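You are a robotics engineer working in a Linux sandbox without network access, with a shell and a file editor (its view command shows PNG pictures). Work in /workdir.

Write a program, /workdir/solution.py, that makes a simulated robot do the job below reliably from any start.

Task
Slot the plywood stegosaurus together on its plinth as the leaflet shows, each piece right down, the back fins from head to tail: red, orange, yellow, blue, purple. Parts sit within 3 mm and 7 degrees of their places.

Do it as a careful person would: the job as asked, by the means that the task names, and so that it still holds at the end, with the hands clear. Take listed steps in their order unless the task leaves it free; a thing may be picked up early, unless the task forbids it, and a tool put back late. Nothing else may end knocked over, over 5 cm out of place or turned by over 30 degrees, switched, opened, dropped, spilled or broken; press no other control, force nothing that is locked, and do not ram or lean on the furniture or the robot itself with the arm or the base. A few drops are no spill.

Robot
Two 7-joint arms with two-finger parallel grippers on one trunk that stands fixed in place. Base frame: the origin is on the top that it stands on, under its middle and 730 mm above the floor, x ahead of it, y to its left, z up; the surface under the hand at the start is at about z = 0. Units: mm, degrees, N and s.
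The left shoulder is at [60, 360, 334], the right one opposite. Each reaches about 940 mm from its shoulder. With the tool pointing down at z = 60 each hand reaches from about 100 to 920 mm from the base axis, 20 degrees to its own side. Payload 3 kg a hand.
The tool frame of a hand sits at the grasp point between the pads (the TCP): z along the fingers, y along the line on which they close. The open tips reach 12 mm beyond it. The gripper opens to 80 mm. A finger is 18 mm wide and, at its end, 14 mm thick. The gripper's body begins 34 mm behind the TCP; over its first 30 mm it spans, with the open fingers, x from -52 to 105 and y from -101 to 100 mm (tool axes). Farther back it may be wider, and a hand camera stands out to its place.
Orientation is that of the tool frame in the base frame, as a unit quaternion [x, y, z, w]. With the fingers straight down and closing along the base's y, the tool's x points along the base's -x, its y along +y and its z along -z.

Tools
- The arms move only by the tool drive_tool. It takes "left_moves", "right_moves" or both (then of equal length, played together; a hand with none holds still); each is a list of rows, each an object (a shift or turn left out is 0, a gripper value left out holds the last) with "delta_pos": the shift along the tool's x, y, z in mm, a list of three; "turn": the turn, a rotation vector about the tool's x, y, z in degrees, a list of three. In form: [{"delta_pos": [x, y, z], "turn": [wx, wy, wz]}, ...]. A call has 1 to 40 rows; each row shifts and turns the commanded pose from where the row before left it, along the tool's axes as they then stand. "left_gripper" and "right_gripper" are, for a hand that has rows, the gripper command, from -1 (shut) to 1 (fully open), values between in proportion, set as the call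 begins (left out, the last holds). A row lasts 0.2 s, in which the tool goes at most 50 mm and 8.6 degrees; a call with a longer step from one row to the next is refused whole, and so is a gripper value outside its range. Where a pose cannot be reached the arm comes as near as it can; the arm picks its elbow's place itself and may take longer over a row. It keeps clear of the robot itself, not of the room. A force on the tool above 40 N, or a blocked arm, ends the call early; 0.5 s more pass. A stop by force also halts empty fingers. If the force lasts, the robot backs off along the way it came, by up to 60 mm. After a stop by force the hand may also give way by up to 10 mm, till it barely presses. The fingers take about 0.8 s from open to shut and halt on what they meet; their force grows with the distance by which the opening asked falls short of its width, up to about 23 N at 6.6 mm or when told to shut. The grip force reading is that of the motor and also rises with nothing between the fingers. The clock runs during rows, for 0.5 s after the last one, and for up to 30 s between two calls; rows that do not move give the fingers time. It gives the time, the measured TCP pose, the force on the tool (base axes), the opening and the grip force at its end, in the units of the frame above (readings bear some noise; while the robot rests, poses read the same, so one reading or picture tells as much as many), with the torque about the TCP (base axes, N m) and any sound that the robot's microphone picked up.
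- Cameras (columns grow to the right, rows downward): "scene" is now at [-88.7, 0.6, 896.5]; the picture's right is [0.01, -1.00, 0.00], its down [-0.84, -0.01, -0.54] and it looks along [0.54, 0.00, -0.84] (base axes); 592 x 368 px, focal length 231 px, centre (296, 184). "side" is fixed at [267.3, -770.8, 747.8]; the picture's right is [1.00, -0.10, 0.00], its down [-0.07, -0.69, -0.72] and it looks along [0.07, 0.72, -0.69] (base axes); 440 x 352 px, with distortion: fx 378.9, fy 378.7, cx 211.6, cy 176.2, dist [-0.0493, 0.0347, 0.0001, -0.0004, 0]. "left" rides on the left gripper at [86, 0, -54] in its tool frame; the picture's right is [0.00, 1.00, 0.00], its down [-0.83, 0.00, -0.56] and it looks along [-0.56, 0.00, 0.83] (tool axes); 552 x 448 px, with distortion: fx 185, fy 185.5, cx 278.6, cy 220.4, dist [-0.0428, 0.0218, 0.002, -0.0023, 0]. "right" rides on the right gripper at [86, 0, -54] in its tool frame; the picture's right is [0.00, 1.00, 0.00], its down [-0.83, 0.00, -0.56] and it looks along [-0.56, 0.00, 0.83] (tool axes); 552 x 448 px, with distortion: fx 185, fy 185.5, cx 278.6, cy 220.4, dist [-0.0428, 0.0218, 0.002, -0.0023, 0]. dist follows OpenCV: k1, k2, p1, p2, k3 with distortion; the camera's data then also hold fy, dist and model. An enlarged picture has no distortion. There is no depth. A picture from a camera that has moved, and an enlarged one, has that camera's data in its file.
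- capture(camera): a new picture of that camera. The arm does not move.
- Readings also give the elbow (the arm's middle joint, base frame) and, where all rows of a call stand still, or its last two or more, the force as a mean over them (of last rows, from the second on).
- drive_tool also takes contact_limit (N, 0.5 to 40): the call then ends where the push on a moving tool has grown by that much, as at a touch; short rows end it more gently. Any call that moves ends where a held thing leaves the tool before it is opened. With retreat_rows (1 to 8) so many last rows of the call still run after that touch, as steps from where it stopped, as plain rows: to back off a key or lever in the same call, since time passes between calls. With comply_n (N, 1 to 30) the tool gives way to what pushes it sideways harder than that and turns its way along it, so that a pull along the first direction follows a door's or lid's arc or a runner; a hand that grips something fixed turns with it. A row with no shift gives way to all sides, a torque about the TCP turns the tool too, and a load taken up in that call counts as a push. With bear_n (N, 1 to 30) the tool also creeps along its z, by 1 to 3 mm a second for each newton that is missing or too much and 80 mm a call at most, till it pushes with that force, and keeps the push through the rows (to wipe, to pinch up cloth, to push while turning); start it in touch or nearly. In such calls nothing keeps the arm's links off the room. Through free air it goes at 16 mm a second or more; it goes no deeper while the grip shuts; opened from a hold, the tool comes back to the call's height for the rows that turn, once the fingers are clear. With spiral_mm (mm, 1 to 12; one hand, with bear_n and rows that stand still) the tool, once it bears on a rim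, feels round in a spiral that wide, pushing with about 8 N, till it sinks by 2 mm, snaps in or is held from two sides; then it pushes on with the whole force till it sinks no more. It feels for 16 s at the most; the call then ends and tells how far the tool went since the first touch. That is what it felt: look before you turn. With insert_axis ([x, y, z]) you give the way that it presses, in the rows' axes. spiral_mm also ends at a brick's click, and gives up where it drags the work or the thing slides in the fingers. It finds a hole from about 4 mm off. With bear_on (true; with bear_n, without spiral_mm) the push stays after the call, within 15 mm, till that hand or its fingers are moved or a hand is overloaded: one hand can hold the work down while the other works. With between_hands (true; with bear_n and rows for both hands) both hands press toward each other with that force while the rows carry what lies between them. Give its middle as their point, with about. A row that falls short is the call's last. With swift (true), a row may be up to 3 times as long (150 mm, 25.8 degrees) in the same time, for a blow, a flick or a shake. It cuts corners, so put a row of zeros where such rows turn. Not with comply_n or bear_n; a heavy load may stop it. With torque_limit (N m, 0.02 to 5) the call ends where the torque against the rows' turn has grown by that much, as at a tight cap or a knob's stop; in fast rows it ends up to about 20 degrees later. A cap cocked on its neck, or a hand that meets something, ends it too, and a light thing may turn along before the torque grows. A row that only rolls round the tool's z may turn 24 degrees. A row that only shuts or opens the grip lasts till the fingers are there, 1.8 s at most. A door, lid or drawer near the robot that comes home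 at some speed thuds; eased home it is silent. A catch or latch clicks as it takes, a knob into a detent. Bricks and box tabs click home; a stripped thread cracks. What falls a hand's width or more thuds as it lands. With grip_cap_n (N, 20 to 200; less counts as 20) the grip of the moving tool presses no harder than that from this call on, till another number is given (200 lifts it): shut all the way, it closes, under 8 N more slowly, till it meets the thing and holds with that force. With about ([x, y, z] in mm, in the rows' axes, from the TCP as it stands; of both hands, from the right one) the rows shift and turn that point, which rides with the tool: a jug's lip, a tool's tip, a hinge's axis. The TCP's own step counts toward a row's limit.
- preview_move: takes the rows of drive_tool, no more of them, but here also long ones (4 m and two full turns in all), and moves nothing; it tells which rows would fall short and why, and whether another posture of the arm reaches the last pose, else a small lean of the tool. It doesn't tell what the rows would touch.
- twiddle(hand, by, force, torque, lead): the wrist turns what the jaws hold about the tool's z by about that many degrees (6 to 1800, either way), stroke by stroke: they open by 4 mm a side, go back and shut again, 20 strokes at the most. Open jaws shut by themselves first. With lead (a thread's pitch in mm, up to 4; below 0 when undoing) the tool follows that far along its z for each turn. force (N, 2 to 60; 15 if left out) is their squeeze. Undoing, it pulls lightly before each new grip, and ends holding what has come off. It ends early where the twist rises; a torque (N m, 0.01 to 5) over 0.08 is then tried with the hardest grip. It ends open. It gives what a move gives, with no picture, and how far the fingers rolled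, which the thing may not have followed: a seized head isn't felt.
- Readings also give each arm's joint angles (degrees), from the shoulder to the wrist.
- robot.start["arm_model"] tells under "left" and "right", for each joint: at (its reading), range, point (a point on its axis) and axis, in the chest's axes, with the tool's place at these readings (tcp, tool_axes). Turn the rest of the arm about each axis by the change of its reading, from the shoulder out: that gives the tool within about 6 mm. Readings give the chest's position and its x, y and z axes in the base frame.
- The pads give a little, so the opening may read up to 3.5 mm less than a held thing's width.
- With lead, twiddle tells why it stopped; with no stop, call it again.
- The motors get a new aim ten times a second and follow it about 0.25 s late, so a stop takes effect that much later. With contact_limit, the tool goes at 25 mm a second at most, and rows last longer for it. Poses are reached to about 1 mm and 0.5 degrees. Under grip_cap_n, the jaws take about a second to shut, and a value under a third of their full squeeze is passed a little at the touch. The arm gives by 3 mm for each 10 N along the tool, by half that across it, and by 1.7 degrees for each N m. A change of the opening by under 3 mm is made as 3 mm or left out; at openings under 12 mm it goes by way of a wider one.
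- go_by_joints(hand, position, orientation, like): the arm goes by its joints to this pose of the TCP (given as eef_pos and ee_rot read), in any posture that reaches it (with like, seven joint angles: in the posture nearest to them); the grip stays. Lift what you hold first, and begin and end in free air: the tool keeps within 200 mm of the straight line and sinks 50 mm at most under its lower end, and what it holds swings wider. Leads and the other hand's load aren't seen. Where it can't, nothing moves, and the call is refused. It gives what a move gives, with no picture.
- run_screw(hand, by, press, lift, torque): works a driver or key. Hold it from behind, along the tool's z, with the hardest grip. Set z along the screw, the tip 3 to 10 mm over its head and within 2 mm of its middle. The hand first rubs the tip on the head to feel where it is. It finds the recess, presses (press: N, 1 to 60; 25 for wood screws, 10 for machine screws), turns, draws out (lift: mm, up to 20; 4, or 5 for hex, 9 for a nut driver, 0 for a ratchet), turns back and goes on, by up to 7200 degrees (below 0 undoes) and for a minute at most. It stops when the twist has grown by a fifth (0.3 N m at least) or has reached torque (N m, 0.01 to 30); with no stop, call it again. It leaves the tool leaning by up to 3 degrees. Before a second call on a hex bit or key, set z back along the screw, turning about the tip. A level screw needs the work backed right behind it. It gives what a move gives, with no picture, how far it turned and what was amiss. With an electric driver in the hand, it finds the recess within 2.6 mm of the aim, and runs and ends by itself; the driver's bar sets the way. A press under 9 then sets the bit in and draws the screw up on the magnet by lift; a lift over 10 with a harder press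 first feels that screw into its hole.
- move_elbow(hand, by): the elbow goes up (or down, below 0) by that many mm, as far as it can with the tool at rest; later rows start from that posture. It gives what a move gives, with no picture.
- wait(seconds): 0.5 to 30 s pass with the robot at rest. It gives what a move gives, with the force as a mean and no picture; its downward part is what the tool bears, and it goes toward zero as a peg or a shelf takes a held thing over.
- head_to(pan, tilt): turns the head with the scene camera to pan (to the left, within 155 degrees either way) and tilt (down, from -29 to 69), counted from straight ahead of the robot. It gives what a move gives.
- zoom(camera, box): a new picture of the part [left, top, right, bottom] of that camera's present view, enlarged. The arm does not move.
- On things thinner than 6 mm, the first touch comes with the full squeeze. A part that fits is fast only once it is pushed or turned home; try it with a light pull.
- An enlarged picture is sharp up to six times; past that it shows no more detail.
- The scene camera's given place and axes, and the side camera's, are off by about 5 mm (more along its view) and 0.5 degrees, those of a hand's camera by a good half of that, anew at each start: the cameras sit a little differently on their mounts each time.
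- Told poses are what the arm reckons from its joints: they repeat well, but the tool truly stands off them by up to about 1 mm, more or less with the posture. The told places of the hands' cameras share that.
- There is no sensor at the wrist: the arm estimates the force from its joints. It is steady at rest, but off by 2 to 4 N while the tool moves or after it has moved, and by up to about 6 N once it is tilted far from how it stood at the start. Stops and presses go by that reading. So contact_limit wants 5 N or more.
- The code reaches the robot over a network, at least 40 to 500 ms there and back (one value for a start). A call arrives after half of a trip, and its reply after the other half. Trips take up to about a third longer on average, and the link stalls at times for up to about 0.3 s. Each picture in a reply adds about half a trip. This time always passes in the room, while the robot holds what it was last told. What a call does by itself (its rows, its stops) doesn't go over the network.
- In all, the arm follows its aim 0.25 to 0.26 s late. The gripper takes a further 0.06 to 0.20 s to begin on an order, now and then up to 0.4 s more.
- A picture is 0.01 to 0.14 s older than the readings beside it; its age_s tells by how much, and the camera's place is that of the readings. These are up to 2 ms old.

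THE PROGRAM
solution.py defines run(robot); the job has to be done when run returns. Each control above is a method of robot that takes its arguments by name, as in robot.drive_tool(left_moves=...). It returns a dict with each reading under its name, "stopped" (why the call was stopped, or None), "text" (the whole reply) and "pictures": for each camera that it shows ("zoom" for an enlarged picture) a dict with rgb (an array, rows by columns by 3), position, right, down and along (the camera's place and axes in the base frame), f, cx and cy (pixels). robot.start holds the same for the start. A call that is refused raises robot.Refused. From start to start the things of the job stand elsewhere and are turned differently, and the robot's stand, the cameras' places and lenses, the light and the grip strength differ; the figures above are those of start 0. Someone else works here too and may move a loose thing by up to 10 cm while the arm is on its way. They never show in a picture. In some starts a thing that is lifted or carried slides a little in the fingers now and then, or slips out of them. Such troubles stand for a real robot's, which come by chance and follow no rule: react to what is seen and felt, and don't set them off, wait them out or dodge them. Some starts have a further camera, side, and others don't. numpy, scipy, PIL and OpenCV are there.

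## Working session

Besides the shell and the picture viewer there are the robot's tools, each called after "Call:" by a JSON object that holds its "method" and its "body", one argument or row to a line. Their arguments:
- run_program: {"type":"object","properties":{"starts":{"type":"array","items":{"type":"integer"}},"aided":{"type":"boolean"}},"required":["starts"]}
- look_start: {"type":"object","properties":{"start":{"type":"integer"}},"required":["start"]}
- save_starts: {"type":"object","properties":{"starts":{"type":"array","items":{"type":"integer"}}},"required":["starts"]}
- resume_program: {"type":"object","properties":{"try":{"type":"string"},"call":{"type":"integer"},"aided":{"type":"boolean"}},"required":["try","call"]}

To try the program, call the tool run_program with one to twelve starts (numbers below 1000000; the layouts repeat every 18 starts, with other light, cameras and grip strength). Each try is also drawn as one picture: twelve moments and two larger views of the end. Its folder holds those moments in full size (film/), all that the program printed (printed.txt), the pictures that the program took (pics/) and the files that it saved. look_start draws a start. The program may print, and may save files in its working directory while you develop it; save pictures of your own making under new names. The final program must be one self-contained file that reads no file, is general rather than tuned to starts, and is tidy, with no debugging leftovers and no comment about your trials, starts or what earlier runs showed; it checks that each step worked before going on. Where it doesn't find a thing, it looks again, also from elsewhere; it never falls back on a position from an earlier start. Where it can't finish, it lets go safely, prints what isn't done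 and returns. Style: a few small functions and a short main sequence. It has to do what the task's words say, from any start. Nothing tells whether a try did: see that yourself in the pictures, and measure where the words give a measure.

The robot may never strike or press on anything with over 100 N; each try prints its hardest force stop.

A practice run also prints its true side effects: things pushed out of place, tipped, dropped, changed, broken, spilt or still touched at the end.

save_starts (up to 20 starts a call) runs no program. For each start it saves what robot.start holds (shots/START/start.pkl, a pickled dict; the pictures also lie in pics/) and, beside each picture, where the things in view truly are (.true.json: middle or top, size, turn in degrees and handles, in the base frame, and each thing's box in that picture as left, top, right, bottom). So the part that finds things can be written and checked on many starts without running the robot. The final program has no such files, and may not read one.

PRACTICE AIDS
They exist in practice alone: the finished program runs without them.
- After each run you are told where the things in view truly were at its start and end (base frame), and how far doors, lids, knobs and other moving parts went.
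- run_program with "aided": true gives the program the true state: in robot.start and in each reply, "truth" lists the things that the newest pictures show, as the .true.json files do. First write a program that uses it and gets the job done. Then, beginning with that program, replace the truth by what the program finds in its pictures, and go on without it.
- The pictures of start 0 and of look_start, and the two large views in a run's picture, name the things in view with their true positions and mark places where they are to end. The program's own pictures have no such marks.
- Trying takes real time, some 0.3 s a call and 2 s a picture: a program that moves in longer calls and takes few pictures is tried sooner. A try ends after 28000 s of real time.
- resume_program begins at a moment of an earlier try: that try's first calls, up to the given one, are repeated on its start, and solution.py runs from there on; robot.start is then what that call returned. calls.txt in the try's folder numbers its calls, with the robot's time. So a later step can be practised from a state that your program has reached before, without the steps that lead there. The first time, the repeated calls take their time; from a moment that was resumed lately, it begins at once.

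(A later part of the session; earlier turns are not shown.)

View /workdir/pics/m.png

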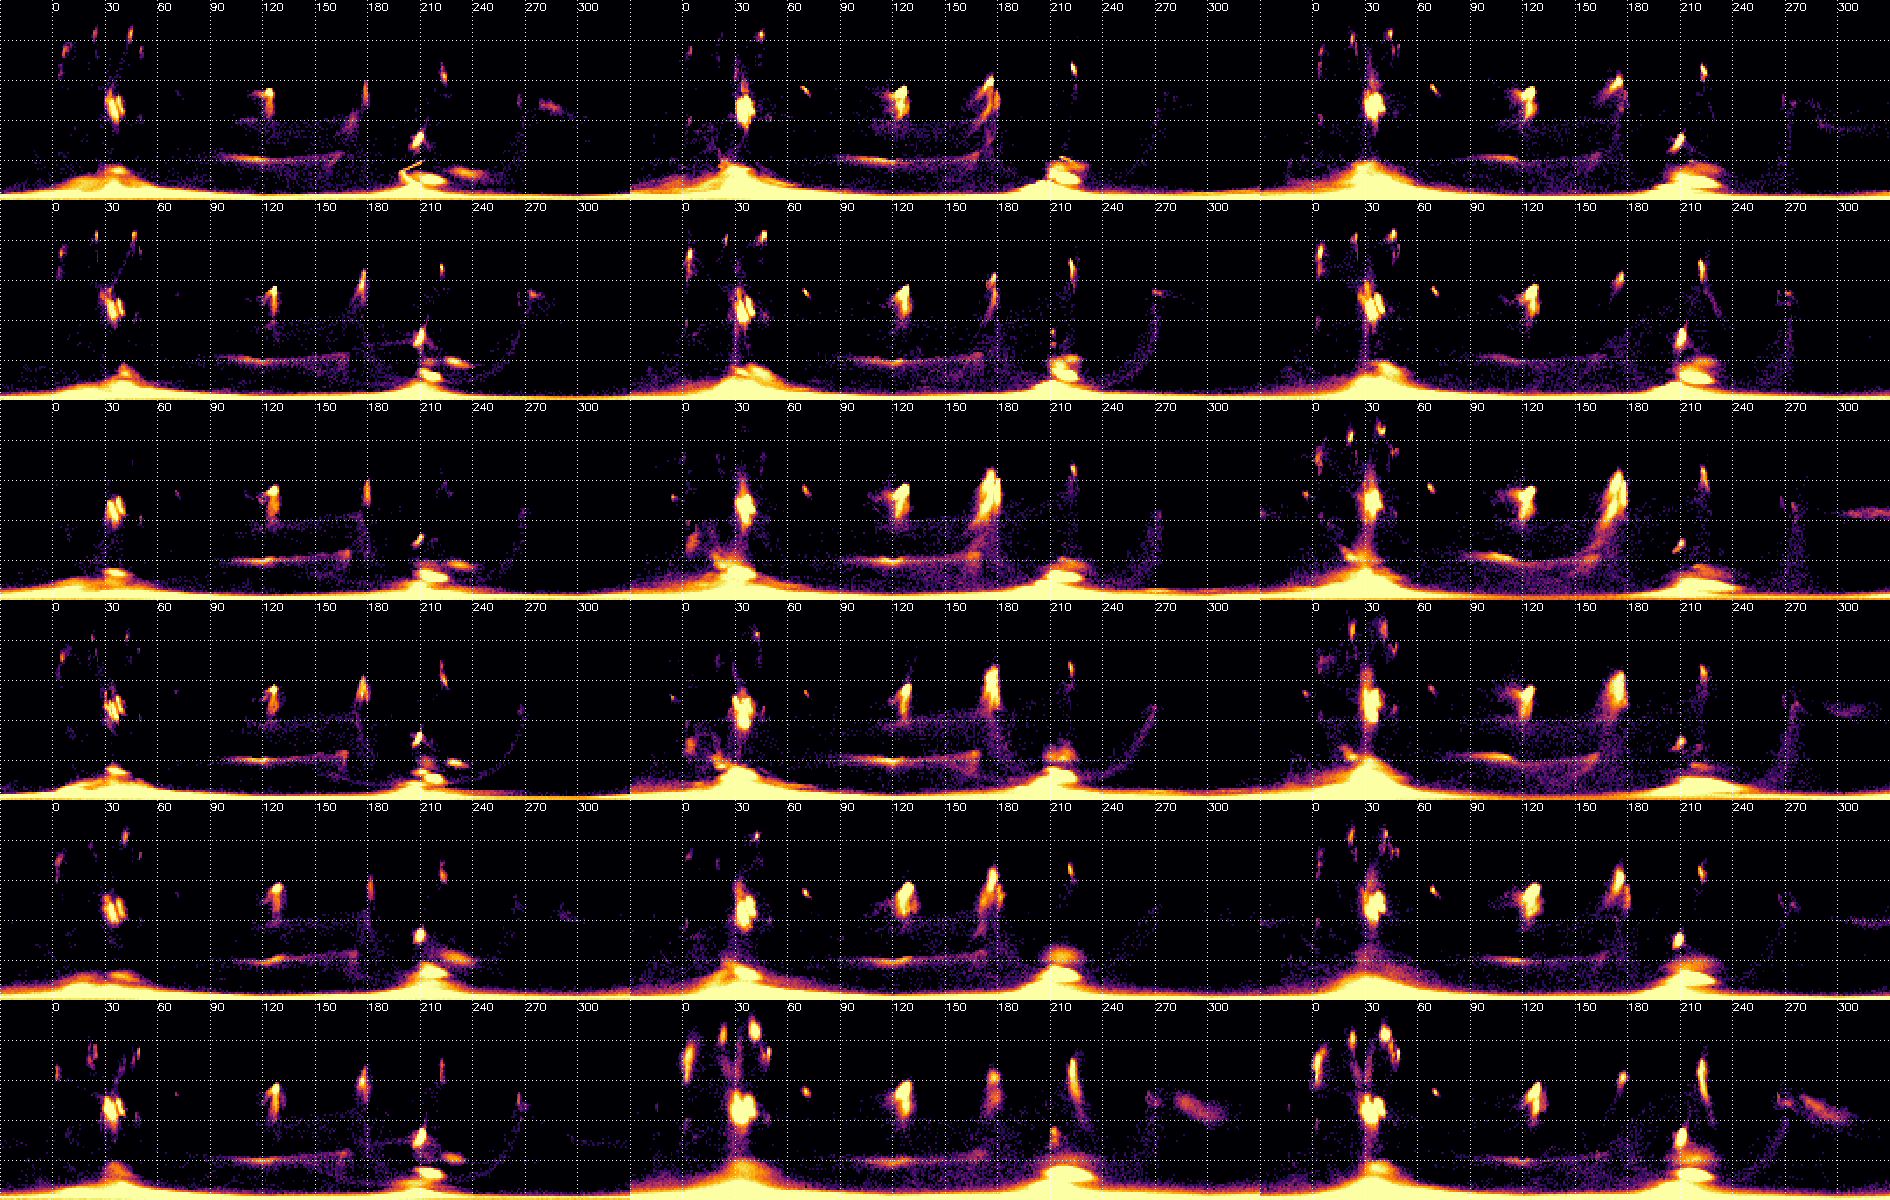

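```bash
cd /workdir; ls; ls dev runs; cat dev/p1_geometry.py
```

```text
dev
pics
runs
shots
solution.py
start0
dev:
base.py
geo.py
kin.py
mont.py
p1_geometry.py
p3_arm.py
pm.py
rect.py
t_col.py
t_plan.py

runs:
002_start0
003_start0
004_start0
005_start0
006_start0
006_start10
006_start14
006_start16
006_start5
006_start6
"""Slots the plywood stegosaurus together: legs, body, then the fins from head to tail.

Every piece is a flat outline 9 mm thick. Its pose is found by laying that outline over
the pictures, in the rack, in the fingers and on the model. Poses are 4 x 4 matrices.
"""
import cv2
import numpy as np
from scipy.spatial.transform import Rotation


class Trouble(Exception):
    """A step did not work out."""


# ---------------------------------------------------------------- poses

def shift(x=0.0, y=0.0, z=0.0):
    pose = np.eye(4)
    pose[:3, 3] = x, y, z
    return pose


def turn(x=0.0, y=0.0, z=0.0):
    """The turn by a rotation vector in degrees."""
    pose = np.eye(4)
    pose[:3, :3] = Rotation.from_rotvec([x, y, z], degrees=True).as_matrix()
    return pose


inv = np.linalg.inv
norm = np.linalg.norm


def put(pose, points):
    return np.asarray(points) @ pose[:3, :3].T + pose[:3, 3]


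def offset(a, b):
    """The shift and the rotation vector that lead from pose a to pose b, in a's axes."""
    step = inv(a) @ b
    return step[:3, 3], Rotation.from_matrix(step[:3, :3]).as_rotvec(degrees=True)


def near(a, b, mm, degrees):
    moved, turned = offset(a, b)
    return norm(moved) < mm and norm(turned) < degrees


def yaw_of(pose):
    return np.degrees(np.arctan2(pose[1, 0], pose[0, 0]))


def raised(pose, mm):
    return shift(z=mm) @ pose


# ---------------------------------------------------------------- shapes

class Solid:
    """A counter-clockwise outline in x and z, drawn out to y = -half and y = half."""

    def __init__(self, outline, half=4.5, colour=None, spacing=1.5, grooves=()):
        self.outline = np.array(outline, float)
        self.half, self.colour = half, colour
        self.sides = np.roll(self.outline, -1, 0) - self.outline
        x, z = self.outline.T
        self.corners = np.array([np.c_[x, np.full(len(x), y), z] for y in (-half, half)])
        self.middle = np.array([0, 0, (z.min() + z.max()) / 2])
        self.radius = norm(self.corners - self.middle, axis=2).max()
        self.height = z.max()
        self.samples = np.concatenate([self._sample(*edge, spacing) for edge in self._edges(grooves)])

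    def _edges(self, grooves):
        """Each edge as its two ends and the normals of the two faces that meet in it."""
        normals = np.c_[self.sides[:, 1], 0 * self.sides[:, 0], -self.sides[:, 0]]
        normals /= norm(normals, axis=1)[:, None]
        for i, normal in enumerate(normals):
            for rim, y in zip(self.corners, (-1, 1)):
                yield rim[i], rim[(i + 1) % len(rim)], normal, (0, y, 0)
            yield *self.corners[:, i], normal, normals[i - 1]
        for rim in np.array(grooves, float):
            for a, b in zip(rim, np.roll(rim, -1, 0)):
                yield a, b, (0, 0, 1), np.cross(b - a, (0, 0, -1)) / norm(b - a) * -1

    @staticmethod
    def _sample(a, b, first, second, spacing):
        length = norm(b - a)
        count = max(2, round(length / spacing))
        along = (np.arange(count) + 0.75) / (count + 0.5)
        return [(a + t * (b - a), (b - a) / length, first, second) for t in along]

    def hides(self, points, eye):
        """Which of the points it hides from the eye, both in its own frame."""
        ray = eye - points
        rise = np.where(abs(ray[:, 1:2]) < 1e-9, 1e-9, ray[:, 1:2])
        span = np.sort(([-self.half, self.half] - points[:, 1:2]) / rise, axis=1).clip(0, 1)
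        flat = ray[:, None, ::2]
        to_corner = self.outline - points[:, None, ::2]
        scale = cross2(flat, self.sides) + 1e-12
        on_ray, on_side = cross2(to_corner, self.sides) / scale, cross2(to_corner, flat) / scale
        crossed = (on_side >= 0) & (on_side < 1) & (on_ray > span[:, :1])
        entered = (crossed & (on_ray < span[:, 1:])).any(1) | (crossed.sum(1) % 2 == 1)
        return entered & (span[:, 1] > span[:, 0])


def cross2(a, b):
    return a[..., 0] * b[..., 1] - a[..., 1] * b[..., 0]


def mirrored(half):
    return half + [(-x, z) for x, z in half[::-1] if x]


def notch(x, bottom, mouth):
    """A 9.7 mm slot with an eased mouth, cut down from above or up from below."""
    s = np.sign(mouth - bottom)
    wall = [(6.85, mouth), (4.85, mouth - 3 * s), (4.85, bottom)]
    return [(x + s * u, z) for u, z in mirrored(wall)]


def fin(colour, scale):
    lobe = [(scale * x, 14 + scale * z) for x, z in ((38.1, 22.4), (28, 53.7), (7.7, 33.4), (0, 17.9))]
    return Solid(notch(0, 14, 0) + mirrored([(19, 0), (20, 14)] + lobe), colour=colour)


FIN_SCALES = {'red': 0.7, 'orange': 0.86, 'yellow': 1.0, 'blue': 0.93, 'purple': 0.77}
BACK_SLOTS = [(-84, 49, 65), (-42, 68, 84), (0, 74, 90), (42, 68, 84), (84, 49, 65)]
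BACK = [notch(*slot) for slot in BACK_SLOTS]
LEG = Solid(mirrored([(8, 50), (17, 38), (17, 0), (38.5, 0), (40, 1.5), (40, 50), (34, 80), (22, 99),
                      (6.85, 99), (4.85, 96), (4.85, 79)]), colour='teal')
BODY = Solid([(-165, 17), (-158, 9), (-105, 13), (-75, 0), *notch(-50, 20, 0), *notch(50, 20, 0), (75, 0),
              (105, 14), (140, 25), (170, 44), (135, 41), (108, 51), *BACK[4], (63, 77), *BACK[3], (21, 89),
              *BACK[2], (-21, 89), *BACK[1], (-63, 77), *BACK[0], (-108, 51), (-128, 37), (-160, 28)],
             colour='green', spacing=2)
PLINTH = Solid([(-120, 0), (120, 0), (120, 30), (-120, 30)], half=65, spacing=2.5,
               grooves=[[(x - 5.9, -41.5, 30), (x + 5.9, -41.5, 30), (x + 5.9, 41.5, 30), (x - 5.9, 41.5, 30)]
                        for x in (-50, 50)])
PAD = Solid([(-8.8, -6), (8.8, -6), (8.8, 9), (6, 12), (-6, 12), (-8.8, 9)], half=5, spacing=0.8)
FINGER = Solid([(9, -6), (18, -24), (8, -26), (8, -35), (28, -35), (28, -22), (15, -5), (14.5, 12.5), (9, 12.5)],
               half=11)
PALM = Solid([(-19, -100), (19, -100), (19, -33), (-19, -33)], half=102, spacing=50)

SOLIDS = {'front legs': LEG, 'hind legs': LEG, 'body': BODY, **{c: fin(c, k) for c, k in FIN_SCALES.items()}}
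LEG_FLOOR = 16
BODY_FLOOR = LEG_FLOOR + 79 - 20
SEATS = {'front legs': shift(-50, 0, LEG_FLOOR) @ turn(z=90), 'hind legs': shift(50, 0, LEG_FLOOR) @ turn(z=90),
         'body': shift(z=BODY_FLOOR),
         **{c: shift(x, 0, BODY_FLOOR + z - 14) @ turn(z=90) for c, (x, z, _) in zip(FIN_SCALES, BACK_SLOTS)}}
RACK_FLOOR, RACK_TOP = 12, 24
```

```bash
cd /workdir; cat dev/p3_arm.py; cat dev/t_plan.py
```

```text
# ---------------------------------------------------------------- arms

HAND_BALLS = np.array([(0, y, -55, 24) for y in (-80, -40, 0, 40, 80)] +
                      [(0, 0, -3, 16), (88, 0, -58, 22), (-40, 0, -62, 24)], float)
LINK_RADII = np.array([62, 62, 62, 62, 55, 52, 50, 50, 52, 52, 52, 52, 48, 50], float)
MAST = np.array([(0, 0, z, 45) for z in range(0, 900, 50)], float)


class Arm:
    """One arm's kinematics, for many postures at once, and its moves."""

    def __init__(self, robot, hand):
        self.robot, self.hand = robot, hand
        model, chest = robot.start['arm_model'][hand], np.array(robot.start['chest position'])
        self.zero, self.limits = np.radians(model['at']), np.radians(model['range']).T
        self.points = np.array(model['point']) + chest
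        self.axes = np.array(model['axis']) / norm(model['axis'], axis=1)[:, None]
        self.home = shift(*(chest + model['tcp']))
        self.home[:3, :3] = Rotation.from_matrix(np.transpose(model['tool_axes'])).as_matrix()
        self.side = np.sign(self.points[0, 1])
        self.base = np.array([(*self.points[0, :2], z, 78) for z in range(40, 360, 60)])
        self.seeds = np.random.default_rng(0).uniform(*self.limits, (160, 7))
        self.note(robot.start)
        self.aim = self.pose

    def note(self, reply):
        self.pose = shift(*reply[self.hand + '_eef_pos'])
        self.pose[:3, :3] = Rotation.from_quat(reply[self.hand + '_ee_rot']).as_matrix()
        self.posture = np.radians(reply[self.hand + '_joint angles'])
        self.gap = reply[self.hand + '_finger_gap']
        self.force = np.array(reply[self.hand + '_wrist_force'])
        self.stopped = reply['stopped']

    def forward(self, postures):
        """The tool's poses, and each joint's point and axis."""
        axes_now, place = np.eye(3)[None], np.zeros((len(postures), 3))
        points, axes = [], []
        for point, axis, angle in zip(self.points, self.axes, (postures - self.zero).T[..., None, None]):
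            points.append(axes_now @ point + place)
            axes.append(axes_now @ axis + 0 * place)
            spin = np.cross(np.eye(3), axis)
            axes_now = axes_now @ (np.eye(3) + np.sin(angle) * spin + (1 - np.cos(angle)) * (spin @ spin))
            place = points[-1] - axes_now @ point
        links = np.tile(np.eye(4), (len(postures), 1, 1))
        links[:, :3, :3], links[:, :3, 3] = axes_now, place
        return links @ self.home, np.stack(points, 1), np.stack(axes, 1)

    def solve(self, goal, postures, rounds):
        """Draws the postures to the goal; tells which got there."""
        for _ in range(rounds):
            tools, points, axes = self.forward(postures)
            twist = Rotation.from_matrix(goal[:3, :3] @ tools[:, :3, :3].transpose(0, 2, 1)).as_rotvec()
            miss = np.c_[(goal[:3, 3] - tools[:, :3, 3]) / 300, twist]
            slope = np.concatenate([np.cross(axes, tools[:, None, :3, 3] - points) / 300, axes], 2)
            pull = np.linalg.solve(slope.transpose(0, 2, 1) @ slope + 1e-3 * np.eye(6), miss[..., None])
            step = (slope @ pull)[..., 0]
            step /= np.maximum(1, 2 * abs(step).max(1, keepdims=True))
            postures = (postures + step).clip(self.limits[0] + 0.02, self.limits[1] - 0.02)
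        return postures, norm(miss, axis=1) < 3e-3

    def balls(self, postures, load=()):
        """Balls (x, y, z, radius) that cover the links, then the hand and its load."""
        tools, points, axes = self.forward(postures)
        shoulder, upper, elbow, wrist = (points[:, j] for j in (0, 2, 3, 4))
        fore = axes[:, 4] * np.sign(np.sum(axes[:, 4] * (wrist - elbow), 1, keepdims=True))
        tcp, down = tools[:, :3, 3], tools[:, :3, 2]
        links = [(shoulder + upper) / 2, (shoulder + 3 * upper) / 4, elbow + 40 * axes[:, 3], elbow - 40 * axes[:, 3],
                 wrist - 300 * fore, wrist - 210 * fore, wrist - 120 * fore + 45 * axes[:, 5],
                 wrist - 120 * fore - 45 * axes[:, 5], wrist + 55 * axes[:, 5], wrist - 55 * axes[:, 5], wrist,
                 tcp - 207 * down, tcp - 255 * down, tcp - 140 * down]
        carried = np.array([*HAND_BALLS, *load])
        centres = np.concatenate([np.stack(links, 1), tcp[:, None] + carried[:, :3] @ tools[:, :3, :3].transpose(0, 2, 1)], 1)
        radii = np.broadcast_to(np.r_[LINK_RADII, carried[:, 3]][:, None], (*centres.shape[:2], 1))
        return np.concatenate([centres, radii], 2)

    def slide(self, goal, speed=30.0, gap=None, **options):
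        """Takes the tool straight to the goal, at so many mm a row."""
        moved, turned = offset(self.aim, goal)
        count = int(min(40, max(1, np.ceil(norm(moved) / speed), np.ceil(norm(turned) / 7))))
        rows = [{'delta_pos': (turn(*(-turned * i / count))[:3, :3] @ moved / count).tolist(),
                 'turn': (turned / count).tolist()} for i in range(count)]
        if gap is not None:
            options[self.hand + '_gripper'] = gap / 40 - 1
        self.note(self.robot.drive_tool(**{self.hand + '_moves': rows}, **options))
        self.aim = self.pose if self.stopped or not near(self.pose, goal, 12, 6) else goal
        return not self.stopped

    def grip(self, gap):
        self.slide(self.aim, gap=gap)

    def swing(self, posture):
        """Takes the arm to the posture by its joints."""
        goal = self.forward(posture[None])[0][0]
        try:
            self.note(self.robot.go_by_joints(
                hand=self.hand, position=goal[:3, 3].tolist(), like=np.degrees(posture).tolist(),
                orientation=Rotation.from_matrix(goal[:3, :3]).as_quat().tolist()))
        except self.robot.Refused as refusal:
            raise Trouble(f'the {self.hand} arm cannot go that way ({refusal})')
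        self.aim = self.pose if self.stopped else goal
        if self.stopped:
            raise Trouble(f'the {self.hand} arm was stopped on its way ({self.stopped})')


def least_gap(balls, others):
    gaps = norm(balls[:, :, None, :3] - others[:, :3], axis=3) - others[:, 3]
    return gaps.min(2) - balls[..., 3]


class Planner:
    """Chooses postures and ways that keep an arm off its stops, the robot and the things."""

    def __init__(self, arms):
        self.arms = arms
        self.things = np.array([(0, 0, -1000, 1)], float)
        self.back = 450

    def cost(self, arm, postures, load=(), floor=None):
        """With a floor, the hand and its load keep above it and off the things as well."""
        other = self.arms['left' if arm.hand == 'right' else 'right']
        balls = arm.balls(postures, load)
        x, y, z, radius = balls.transpose(2, 0, 1)
        gaps = np.minimum(least_gap(balls, np.r_[MAST, other.base, other.balls(other.posture[None])[0]]),
                          np.minimum(760 - x, 850 - abs(y)) - radius)
        gaps[:, 5:] = np.minimum(gaps[:, 5:], least_gap(balls[:, 5:], arm.base) + 10)
        clear = np.minimum(least_gap(balls, self.things), z - radius - np.full(z.shape[1], floor or 60))
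        if floor is None:
            clear[:, len(LINK_RADII):] = np.inf
        leaflet = np.maximum(0.87 * (self.back - x) + 0.5 * z, z - 275) - radius
        margins = np.degrees(np.minimum(postures - arm.limits[0], arm.limits[1] - postures))
        return (((14 - margins).clip(0) / 4) ** 2).sum(1) + (((45 - gaps.min(1)).clip(0) / 10) ** 2
                + ((20 - clear.min(1)).clip(0) / 6) ** 2 + ((20 - leaflet.min(1)).clip(0) / 20) ** 2
                + ((60 - np.degrees(postures[:, 3])).clip(0) / 8) ** 2)

    def postures(self, arm, poses):
        """The postures at the first pose from which the arm follows the others, and their costs."""
        first, ok = arm.solve(poses[0], np.r_[arm.posture[None], arm.seeds], 35)
        first = now = first[ok]
        if not len(first):
            return first, np.zeros(0)
        costs = self.cost(arm, first)
        for pose in poses[1:]:
            later, ok = arm.solve(pose, now, 8)
            costs = np.maximum(costs, self.cost(arm, later) + np.where(ok, 0, np.inf))
            costs += 2 * (abs(later - now).max(1) - 0.4).clip(0)
            now = later
        return first[np.isfinite(costs)], costs[np.isfinite(costs)]

    def route(self, arm, goal, load, floor):
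        """The postures to pass on the best of some ways to the goal."""
        rng = np.random.default_rng(1)
        mix = np.linspace(0, 1, 14)[:, None]
        best, via, spread = np.inf, (arm.posture + goal) / 2, 0.0
        for attempt in range(150):
            trial = (via + spread * rng.normal(size=7)).clip(*arm.limits)
            way = np.r_[arm.posture + mix * (trial - arm.posture), trial + mix * (goal - trial)]
            costs = self.cost(arm, way, load, floor)
            excess = (costs - max(costs[0], costs[-1])).clip(0)
            total = excess.max() + excess.mean() + 0.5 * norm(np.diff(way, axis=0), axis=1).sum()
            if total < best:
                best, via, chosen, worst = total, trial, way, excess.max()
            if worst < 0.5:
                break
            spread = rng.uniform(0.05, 0.6)
        return chosen, worst
import sys,time,pickle; sys.path.insert(0,'dev')
exec(open('dev/p1_geometry.py').read()); exec(open('dev/p3_arm.py').read())
from kin import truth,PL
np.set_printoptions(suppress=True,linewidth=190,precision=0)
class R: pass
def tool_on(x,z,lean,cam): return shift(x,0,z)@turn(y=lean)@turn(y=180)@turn(z=0 if cam>0 else 180)
for i in map(int,sys.argv[1:]):
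    r=R(); r.start=pickle.load(open(f'shots/{i}/start.pkl','rb')); arms={h:Arm(r,h) for h in('left','right')}; P=Planner(arms)
    for a in arms.values():
        q,c=P.postures(a,[shift(300,a.side*640,330)@turn(y=180)]); a.posture=q[np.argmin(c+abs(q-a.posture).sum(1)*.3)]
    T=truth(i); pl=[t['centre'][:2] for t in T if 'plinth' in t['name']]; pl=shift(*(pl[0] if pl else PL[i]))@turn(z=-90)
    legs=[t for t in T if t['name']=='leg piece']
    for name in ['front legs','body','red','orange','purple']:
        t=legs[0] if 'legs' in name else [t for t in T if name+' back' in t['name'] or t['name']=='stegosaurus '+name][0]
        at=shift(*t['centre'][:2],12)@turn(z=t['yaw']); seat=pl@SEATS[name]
        if name=='body': G={'0':tool_on(0,63,0,1),'0f':tool_on(0,63,0,-1)}
        elif 'legs' in name: G={'0':tool_on(0,72,0,1),'0f':tool_on(0,72,0,-1),'25':tool_on(6,72,25,1),'45':tool_on(12,72,45,1)}
        else: G={'0':tool_on(18,42,0,1),'0f':tool_on(-18,42,0,-1),'30':tool_on(20,44,30,1),'55':tool_on(22,45,55,1)}
        out=[]
        t0=time.time()
        for h,a in arms.items():
            for g,Tg in G.items():
                c=[]
                for base,hs in((at,(140,90,45,0)),(seat,(120,80,40,0))):
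                    q,cc=P.postures(a,[raised(base@Tg,u) for u in hs]); c.append(cc.min() if len(cc) else 99)
                out.append(f'{h[0]}{g}:{min(c[0],99):.0f}/{min(c[1],99):.0f}')
        print(i,name[:6].ljust(6),at[:2,3],' '.join(out),f'{time.time()-t0:.1f}s')
```

```bash
cd /workdir; cat solution.py | sed -n '/^def run/,$p' | head -120; cat dev/kin.py; cat dev/geo.py; cat dev/mont.py dev/pm.py dev/rect.py
```

```text
def run(robot):
    arms={h:Arm(robot,h) for h in('left','right')}; P=Planner(arms)
    D={'start':{k:v for k,v in robot.start.items()}}
    def Z(name,cam,box):
        r=robot.zoom(camera=cam,box=box); D[name]=r['pictures']['zoom']; D[name]['truth']=r.get('truth')
        if cam in arms: D[name]['tool']=arms[cam].pose; D[name]['gap']=arms[cam].gap
    def go(a,T):
        q,c=P.postures(a,[T]); g=q[np.argmin(c+abs(q-a.posture).sum(1)*.5)]
        way,w=P.route(a,g,(),150)
        for k in (13,27): a.swing(way[k])
        print(a.hand,np.round(T[:3,3]),round(w,1),np.round(np.degrees(a.posture-g)),np.round(a.pose[:3,3]-T[:3,3],1))
    for a in arms.values():
        a.slide(raised(a.aim,max(0,370-a.aim[2,3])))
    for a in arms.values():
        go(a,shift(320,a.side*620,340)@turn(y=180))
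    robot.head_to(pan=0,tilt=64)
    Z('s0','scene',[130,100,310,260]); Z('s1','scene',[220,110,380,230]); Z('s2','scene',[300,110,480,260])
    for h,a in arms.items():
        Z(h+'pad',h,[160,230,400,380])
    pl=[t for k in D if k!='start' for t in D[k]['truth'] if 'plinth' in t['name']]
    c=np.array(pl[0]['centre'][:2] if pl else (290,0)); D['plinth']=c
    for h,a in arms.items():
        for k,(yaw,lean,dx,dy) in enumerate([(0,0,20,0),(70,0,0,20),(-70,0,0,-20),(0,40,30,0),(0,-20,-20,0)]):
            go(a,shift(c[0]+dx,c[1]+dy,180)@turn(z=yaw)@turn(y=180+lean))
            Z(f'{h}pl{k}',h,[80,30,470,340])
        go(a,shift(380,a.side*300,260)@turn(y=200))
        Z(h+'over',h,[60,20,490,370])
        go(a,shift(320,a.side*620,340)@turn(y=180))
    pickle.dump(D,open('data.pkl','wb'))
import pickle,json,glob,numpy as np
from scipy.spatial.transform import Rotation as Rot
def truth(i):
    T={}
    for f in glob.glob(f'/workdir/shots/{i}/pics/*.true.json'):
        for t in json.load(open(f))['things']: T[(t['name'],tuple(t['centre']))]=t
    return list(T.values())
PL={5:(290,50),15:(290,50),0:(290,-50),3:(240,-100),8:(290,50),11:(290,0)}
class Arm:
    def __init__(s,start,h):
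        m=start['arm_model'][h]; c=np.array(start['chest position'])
        s.at=np.radians(m['at']); s.lo,s.hi=np.radians(m['range']).T
        s.pt=np.array(m['point'])+c; s.ax=np.array(m['axis']); s.ax/=np.linalg.norm(s.ax,axis=1)[:,None]
        s.tcp=np.array(m['tcp'])+c; s.R=np.array(m['tool_axes']).T
        s.K=np.cross(np.eye(3)[None],s.ax[:,None])
    def fk(s,q):
        n=len(q); R=np.tile(np.eye(3),(n,1,1)); t=np.zeros((n,3)); P=[];A=[]
        for j in range(7):
            P.append(R@s.pt[j]+t); A.append(R@s.ax[j]); a=(q[:,j]-s.at[j])[:,None,None]
            R=R@(np.eye(3)+np.sin(a)*s.K[j]+(1-np.cos(a))*(s.K[j]@s.K[j])); t=P[-1]-R@s.pt[j]
        return R@s.tcp+t,R@s.R,np.stack(P,1),np.stack(A,1)
    def ik(s,p,R,q,it=40,m=0.03):
        for _ in range(it):
            x,Q,P,A=s.fk(q)
            e=np.c_[(p-x)/300,Rot.from_matrix(R@Q.transpose(0,2,1)).as_rotvec()]
            J=np.concatenate([np.cross(A,x[:,None]-P)/300,A],2)
            d=(J@np.linalg.solve(J.transpose(0,2,1)@J+1e-3*np.eye(6),e[...,None]))[...,0]
            q=np.clip(q+d*np.minimum(1,.5/(abs(d).max(1,keepdims=True)+1e-9)),s.lo+m,s.hi-m)
        return q,np.linalg.norm(e,axis=1)<2e-3
def tool(yaw,lean=0):
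    return (Rot.from_euler('z',yaw,degrees=True)*Rot.from_euler('y',180+lean,degrees=True)).as_matrix()
if __name__=='__main__':
    np.set_printoptions(suppress=True,linewidth=170,precision=0)
    st=pickle.load(open('shots/0/start.pkl','rb')); rng=np.random.default_rng(0)
    a=Arm(st,'right')
    print(np.degrees(a.at), a.fk(np.radians([[-68.1,-37.3,108.2,165.5,88.2,35.1,-60.4]]))[0])
    for p in [(240,-320,55),(240,-320,150),(235,-420,55),(310,-234,150)]:
      for lean in (-20,0,20,40,55):
        q,ok=a.ik(np.array(p),tool(0,lean),rng.uniform(a.lo,a.hi,(600,7)),60)
        q=q[ok]; mg=np.degrees(np.minimum(q-a.lo,a.hi-q)[:,:6]).min(1); x,Q,P,A=a.fk(q)
        good=(P[:,3,2]>200)
        o=np.argsort(-np.where(good,mg,-1))[:2]
        print(p,lean,len(q),*[f'\n      m{mg[k]:.0f} q{np.degrees(q[k])} elb{P[k,3]} wr{P[k,4]}' for k in o])
import pickle,cv2,numpy as np
from scipy.spatial.transform import Rotation as Rot
from scipy.optimize import least_squares
H=4.5
def cam(p): return np.array(p['position'],float),np.array([p['right'],p['down'],p['along']],float),p['f'],np.array([p['cx'],p['cy']])
def proj(c,X):
    C=(X-c[0])@c[1].T; return C[...,:2]/C[...,2:]*c[2]+c[3]
def ccw(P):
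    P=np.array(P,float); a=np.sum(P[:,0]*np.roll(P[:,1],-1)-P[:,1]*np.roll(P[:,0],-1)); assert a>0; return P
def edges(P,eye,sp):
    """samples as (i0,s0,i1,s1,t)"""
    n=len(P); D=np.roll(P,-1,0)-P; N=np.c_[D[:,1],-D[:,0]]/np.linalg.norm(D,axis=1)[:,None]
    out=[];off=[]
    fr=((eye[[0,2]]-P)*N).sum(1)>0
    for i in range(n):
        j=(i+1)%n; L=np.linalg.norm(D[i]); k=max(2,int(L/sp))
        for s in(-1,1):
            if fr[i] or s*eye[1]>H:
                if fr[i] and s*eye[1]>H and False: continue
                for t in np.linspace(min(.3,.8/L),1-min(.3,.8/L),k): out.append((i,s,j,s,t)); off.append([N[i,0],s,N[i,1]])
        if (fr[i] or fr[i-1]) and N[i]@N[i-1]<.95:
            m=N[i]+N[i-1]; m/=np.linalg.norm(m)
            for t in np.linspace(.15,.85,6): out.append((i,-1,i,1,t)); off.append([m[0],0,m[1]])
    E=np.array(out); X,_=pts(P,E); X=X+.1*np.array(off)
    return E[~blocked(P,X,eye)]
def pts(P,E):
    i,j=E[:,0].astype(int),E[:,2].astype(int)
    a=np.c_[P[i,0],E[:,1]*H,P[i,1]]; b=np.c_[P[j,0],E[:,3]*H,P[j,1]]
    return a+(b-a)*E[:,4:5],(b-a)/np.linalg.norm(b-a,axis=1)[:,None]
def blocked(P,X,eye):
    d=eye-X; dy=np.where(abs(d[:,1])<1e-9,1e-9,d[:,1])
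    t=np.sort(np.c_[(-H-X[:,1])/dy,(H-X[:,1])/dy],1); t0=np.maximum(t[:,0],0); t1=np.minimum(t[:,1],1)
    o=X[:,[0,2]]; v=d[:,[0,2]]; D=np.roll(P,-1,0)-P; W=P[None]-o[:,None]
    den=v[:,None,0]*D[None,:,1]-v[:,None,1]*D[None,:,0]+1e-12
    a=(W[...,0]*D[:,1]-W[...,1]*D[:,0])/den; b=(W[...,0]*v[:,None,1]-W[...,1]*v[:,None,0])/den
    hit=(b>=0)&(b<1)
    return (t1>t0)&((hit&(a>t0[:,None])&(a<t1[:,None])).any(1)|((hit&(a>t0[:,None])).sum(1)%2==1))
def search(img,u,n,L):
    s=np.arange(-L-1,L+1.01,.5); t=np.c_[-n[:,1],n[:,0]]
    pr=0
    for k in(-1.5,0,1.5):
        q=(u[:,None]+s[None,:,None]*n[:,None]+k*t[:,None]).astype(np.float32)
        pr=pr+cv2.remap(img,q[...,0],q[...,1],cv2.INTER_CUBIC,borderMode=cv2.BORDER_REPLICATE)/3
    g=np.linalg.norm(pr[:,2:]-pr[:,:-2],axis=2); s=s[1:-1]
    pk=np.zeros_like(g); pk[:,1:-1]=np.where((g[:,1:-1]>=g[:,2:])&(g[:,1:-1]>g[:,:-2]),g[:,1:-1],0)
    k=np.clip((pk*np.exp(-(s/L)**2)).argmax(1),1,len(s)-2); r=np.arange(len(u))
    a,b,c=g[r,k-1],g[r,k],g[r,k+1]
    d=s[k]+.25*(a-c)/np.minimum(a-2*b+c,-1e-6)
    return d,pk[r,k]
def solve(make,x0,sig,views,name,Ls=(10,6,4,3,2,2)):
    """views: list of (pic,R,p,poseid,mask fn). Each pose id has 6 free params."""
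    ids=sorted({v[3] for v in views}); n=len(x0)
    x=np.r_[x0,np.zeros(6*len(ids))]; xs=x.copy(); sig=np.r_[sig,np.tile([10,10,10,.0003,.01,.001],len(ids))]
    imgs=[cv2.GaussianBlur(v[0]['rgb'].astype(np.float32),(0,0),.7) for v in views]
    def pose(v,x):
        d=x[n+6*ids.index(v[3]):][:6]; return (Rot.from_rotvec(d[3:])*v[1]).as_matrix(),v[2]+d[:3]
    for it,L in enumerate(Ls):
        P=make(x[:n]); obs=[]
        for v,img in zip(views,imgs):
            c=cam(v[0]); R,p=pose(v,x); E=edges(P,(c[0]-p)@R,1.2); X,T=pts(P,E)
            u=proj(c,X@R.T+p); t=proj(c,(X+.1*T)@R.T+p)-u; t/=np.linalg.norm(t,axis=1)[:,None]; nn=np.c_[t[:,1],-t[:,0]]
            d,g=search(img,u,nn,L); ok=(g>5)&(u>6).all(1)&(u<np.array(img.shape[1::-1])-6).all(1)&v[4](X)
            obs.append((E[ok],(u+d[:,None]*nn)[ok],nn[ok],np.minimum(g[ok]/20,1)))
        def res(x):
            P=make(x[:n]); r=[]
            for v,(E,u,nn,w) in zip(views,obs):
                R,p=pose(v,x); r.append(((proj(cam(v[0]),pts(P,E)[0]@R.T+p)-u)*nn).sum(1)*w/(.12*L))
            return np.r_[np.concatenate(r),(x-xs)/(sig if it>0 else np.r_[sig[:n]*.05,sig[n:]])]
        x=least_squares(res,x,loss='cauchy',max_nfev=25,x_scale=np.minimum(sig,1)).x
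    r=res(x); print(name,'median px',np.median(abs(r))*.12*L,len(r)); print(np.round(x[n:].reshape(-1,6)*[1,1,1,57.3,57.3,57.3],2))
    P=make(x[:n]); ims=[]
    for v,o in zip(views,obs):
        im=cv2.resize(v[0]['rgb'][:448,:,::-1],None,fx=1.5,fy=1.5); R,p=pose(v,x)
        for q in proj(cam(v[0]),pts(P,o[0])[0]@R.T+p): cv2.circle(im,(int((q[0]+.5)*1.5),int((q[1]+.5)*1.5)),1,(255,0,255),-1)
        ims.append(im[::-1,::-1])
    while len(ims)%2: ims.append(ims[0]*0)
    cv2.imwrite(f'pics/geo_{name}.png',np.vstack([np.hstack(ims[i:i+2]) for i in range(0,len(ims),2)]))
    return x[:n]
L4=lambda n:pickle.load(open(f'runs/004_start0/{n}.pkl','rb'))
L3=lambda n:pickle.load(open(f'runs/003_start0/{n}.pkl','rb'))
Z=lambda a:Rot.from_euler('z',a,degrees=True)
def sym(h):
    h=np.array(h,float); m=h[::-1]*[-1,1]
    return ccw(np.r_[h,m[abs(m[:,0])>1e-6]])
if __name__=='__main__':
    np.set_printoptions(suppress=True,linewidth=170)
    import sys
    if 'leg' in sys.argv:
        h=np.array([(8.5,50),(16.6,38.5),(16.6,0),(38.8,0),(40,1.2),(40,50),(34,79),(22,99),(6.8,99),(4.8,96),(4.8,79)],float)
        sig=np.full(h.shape,1.); sig[[4,5],0]=.003; sig[[2,3,7,8],1]=.003
        V=[(L4('leg_show0'),Z(0),np.array([378,51.5,208.5]),0,lambda X:(X[:,0]<10)|(X[:,2]<64)),(L4('leg_show1'),Z(0),np.array([378,51.5,208.5]),0,lambda X:(X[:,0]<10)|(X[:,2]<64))]
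        print(np.round(solve(lambda x:sym(x.reshape(-1,2)),h.ravel(),sig.ravel(),V,'leg').reshape(-1,2),2).tolist())
    if 'fin' in sys.argv:
        for col,W,Ht,dz in [('red',53,51,1.3),('orange',65,60,1.7),('yellow',76,68,2),('blue',71,64,1.7),('purple',58,55,1.4)]:
            k=W/76; up=lambda z:14+(z-14)*(Ht-14)/54
            h=np.array([(4.8,14),(4.8,3),(6.8,0),(19,0),(20,14),(38*k,up(36.5)),(27.5*k,Ht),(7.5*k,up(47.5)),(0,up(32))],float)
            sig=np.full(h.shape,1.); sig[8,0]=1e-9; sig[[2,3],1]=.003; sig[3,0]=.003
            V=[(L4(col+'_show0'),Z(0),np.array([400-.3*W+.5,-105,250-.76*Ht+dz-1]),0,lambda X:(X[:,0]<.3*W-13)|(X[:,2]<.76*Ht-17))]
            def mk(x):
                x=x.reshape(-1,2).copy(); x[8,0]=0; return sym(x)
            print(np.round(solve(mk,h.ravel(),sig.ravel(),V,col).reshape(-1,2),2).tolist())
    if 'body' in sys.argv:
        P=np.array([(-165,16.7),(-158.5,8.7),(-105,12.7),(-75,0),(-56.8,0),(-54.8,3),(-54.8,20),(-45.2,20),(-45.2,3),(-43.2,0),(43.2,0),(45.2,3),(45.2,20),(54.8,20),(54.8,3),(56.8,0),(75,0),(105,13.7),(140,25),(170,44),(135,41),(108,51),(90.8,64),(88.8,61.5),(88.8,48.8),(79.2,48.8),(79.2,62),(77.2,65),(63,77),(48.8,83.7),(46.8,81),(46.8,67.8),(37.2,67.8),(37.2,81),(35.2,84),(20,89),(6.8,90),(4.8,87),(4.8,73.9),(-4.8,73.9),(-4.8,87),(-6.8,90),(-20,89),(-35.2,84),(-37.2,81),(-37.2,67.8),(-46.8,67.8),(-46.8,81),(-48.8,83.7),(-63,77),(-77.2,65),(-79.2,62),(-79.2,48.8),(-88.8,48.8),(-88.8,61.5),(-90.8,64),(-112,47),(-128,36.7),(-160,27.5)],float)
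        sig=np.full(P.shape,1.); sig[[3,4,9,10,15,16],1]=.003; sig[[6,13],0]=.003
        V=[(L4(f'body_show{i}'),Z(0),np.array([395.7,54,205.]),0,lambda X:(abs(X[:,0]+18)>15)|(X[:,2]<55)) for i in range(5)]
        V+=[(L3(n),Z(-83),np.array([426,16.,12]),1,lambda X:X[:,2]>22) for n in('bo0','bos0')]
        print(np.round(solve(lambda x:ccw(x.reshape(-1,2)),P.ravel(),sig.ravel(),V,'body',Ls=(16,10,6,4,3,2)).reshape(-1,2),2).tolist())
import sys,cv2,numpy as np
out=sys.argv[1]; cols=int(sys.argv[2]); sc=float(sys.argv[3]); fs=sys.argv[4:]
ims=[cv2.imread(f) for f in fs]
H=max(i.shape[0] for i in ims); W=max(i.shape[1] for i in ims)
rows=(len(ims)+cols-1)//cols
M=np.zeros((rows*H,cols*W,3),np.uint8)
for k,i in enumerate(ims):
    i=i.copy(); cv2.putText(i,'/'.join(fs[k].split('/')[-1:])[:-4],(3,12),0,.45,(255,0,255),1)
    M[k//cols*H:k//cols*H+i.shape[0],k%cols*W:k%cols*W+i.shape[1]]=i
cv2.imwrite(out,cv2.resize(M,None,fx=sc,fy=sc,interpolation=cv2.INTER_CUBIC if sc>1 else cv2.INTER_AREA))
import sys,cv2,numpy as np,pickle
out=sys.argv[1]; cols=int(sys.argv[2]); sc=float(sys.argv[3]); fs=sys.argv[4:]
ims=[pickle.load(open(f,'rb'))['rgb'][::-1,::-1,::-1] for f in fs]
H=max(i.shape[0] for i in ims); W=max(i.shape[1] for i in ims)
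rows=(len(ims)+cols-1)//cols
M=np.zeros((rows*H,cols*W,3),np.uint8)
for k,i in enumerate(ims):
    i=i.copy(); cv2.putText(i,fs[k].split('/')[-1][:-4],(3,12),0,.45,(255,0,255),1)
    M[k//cols*H:k//cols*H+i.shape[0],k%cols*W:k%cols*W+i.shape[1]]=i
cv2.imwrite(out,cv2.resize(M,None,fx=sc,fy=sc,interpolation=cv2.INTER_CUBIC if sc>1 else cv2.INTER_AREA))
import pickle,cv2,numpy as np
def rect(p,org,ex,ez,xr,zr,s):
    xs=np.arange(xr[0],xr[1],1/s); zs=np.arange(zr[1],zr[0],-1/s)
    X=np.array(org)+xs[None,:,None]*np.array(ex)+zs[:,None,None]*np.array(ez)
    A=np.array([p['right'],p['down'],p['along']]); C=(X-p['position'])@A.T
    u=(C[...,:2]/C[...,2:]*p['f']+[p['cx'],p['cy']]).astype(np.float32)
    im=cv2.remap(p['rgb'][...,::-1].copy(),u[...,0],u[...,1],cv2.INTER_CUBIC)
    im=np.clip(im*1.3,0,255).astype(np.uint8)
    for x in range(int(np.ceil(xr[0]/10))*10,int(xr[1]),10):
        c=int((x-xr[0])*s); im[::3,c]=255; cv2.putText(im,str(x),(c+1,10),0,.4,(0,255,255))
    for z in range(int(np.ceil(zr[0]/10))*10,int(zr[1]),10):
        r=int((zr[1]-z)*s); im[min(r,len(im)-1),::3]=255; cv2.putText(im,str(z),(1,r-1),0,.4,(0,255,255))
    return im
if __name__=='__main__':
    L=lambda n:pickle.load(open(f'runs/004_start0/{n}.pkl','rb'))
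    a=rect(L('yellow_show0'),[400-22.8,-95.5,250-.76*68],[1,0,0],[0,0,1],(-45,45),(-6,74),9)
    b=rect(L('leg_show0'),[400-22,45.5,290-81],[1,0,0],[0,0,1],(-48,48),(-6,106),6.43)
    cv2.imwrite('pics/m.png',np.hstack([a,b[:720]]))
    c=rect(L('body_show5'),[400,45.5,280-73],[1,0,0],[0,0,1],(-180,180),(-8,98),5)
    for i in range(5):
        d=rect(L(f'body_show{i}'),[400,45.5,280-73],[1,0,0],[0,0,1],(-180,180),(-8,98),5)
        x=[-130,-70,0,70,130][i]; sl=slice(max(0,(x+180-(60 if i==0 else 35))*5),(x+180+(60 if i==4 else 35))*5)
        m=d[:,sl].min(2)>0; c[:,sl][m]=d[:,sl][m]
    cv2.imwrite('pics/m2.png',c)
```

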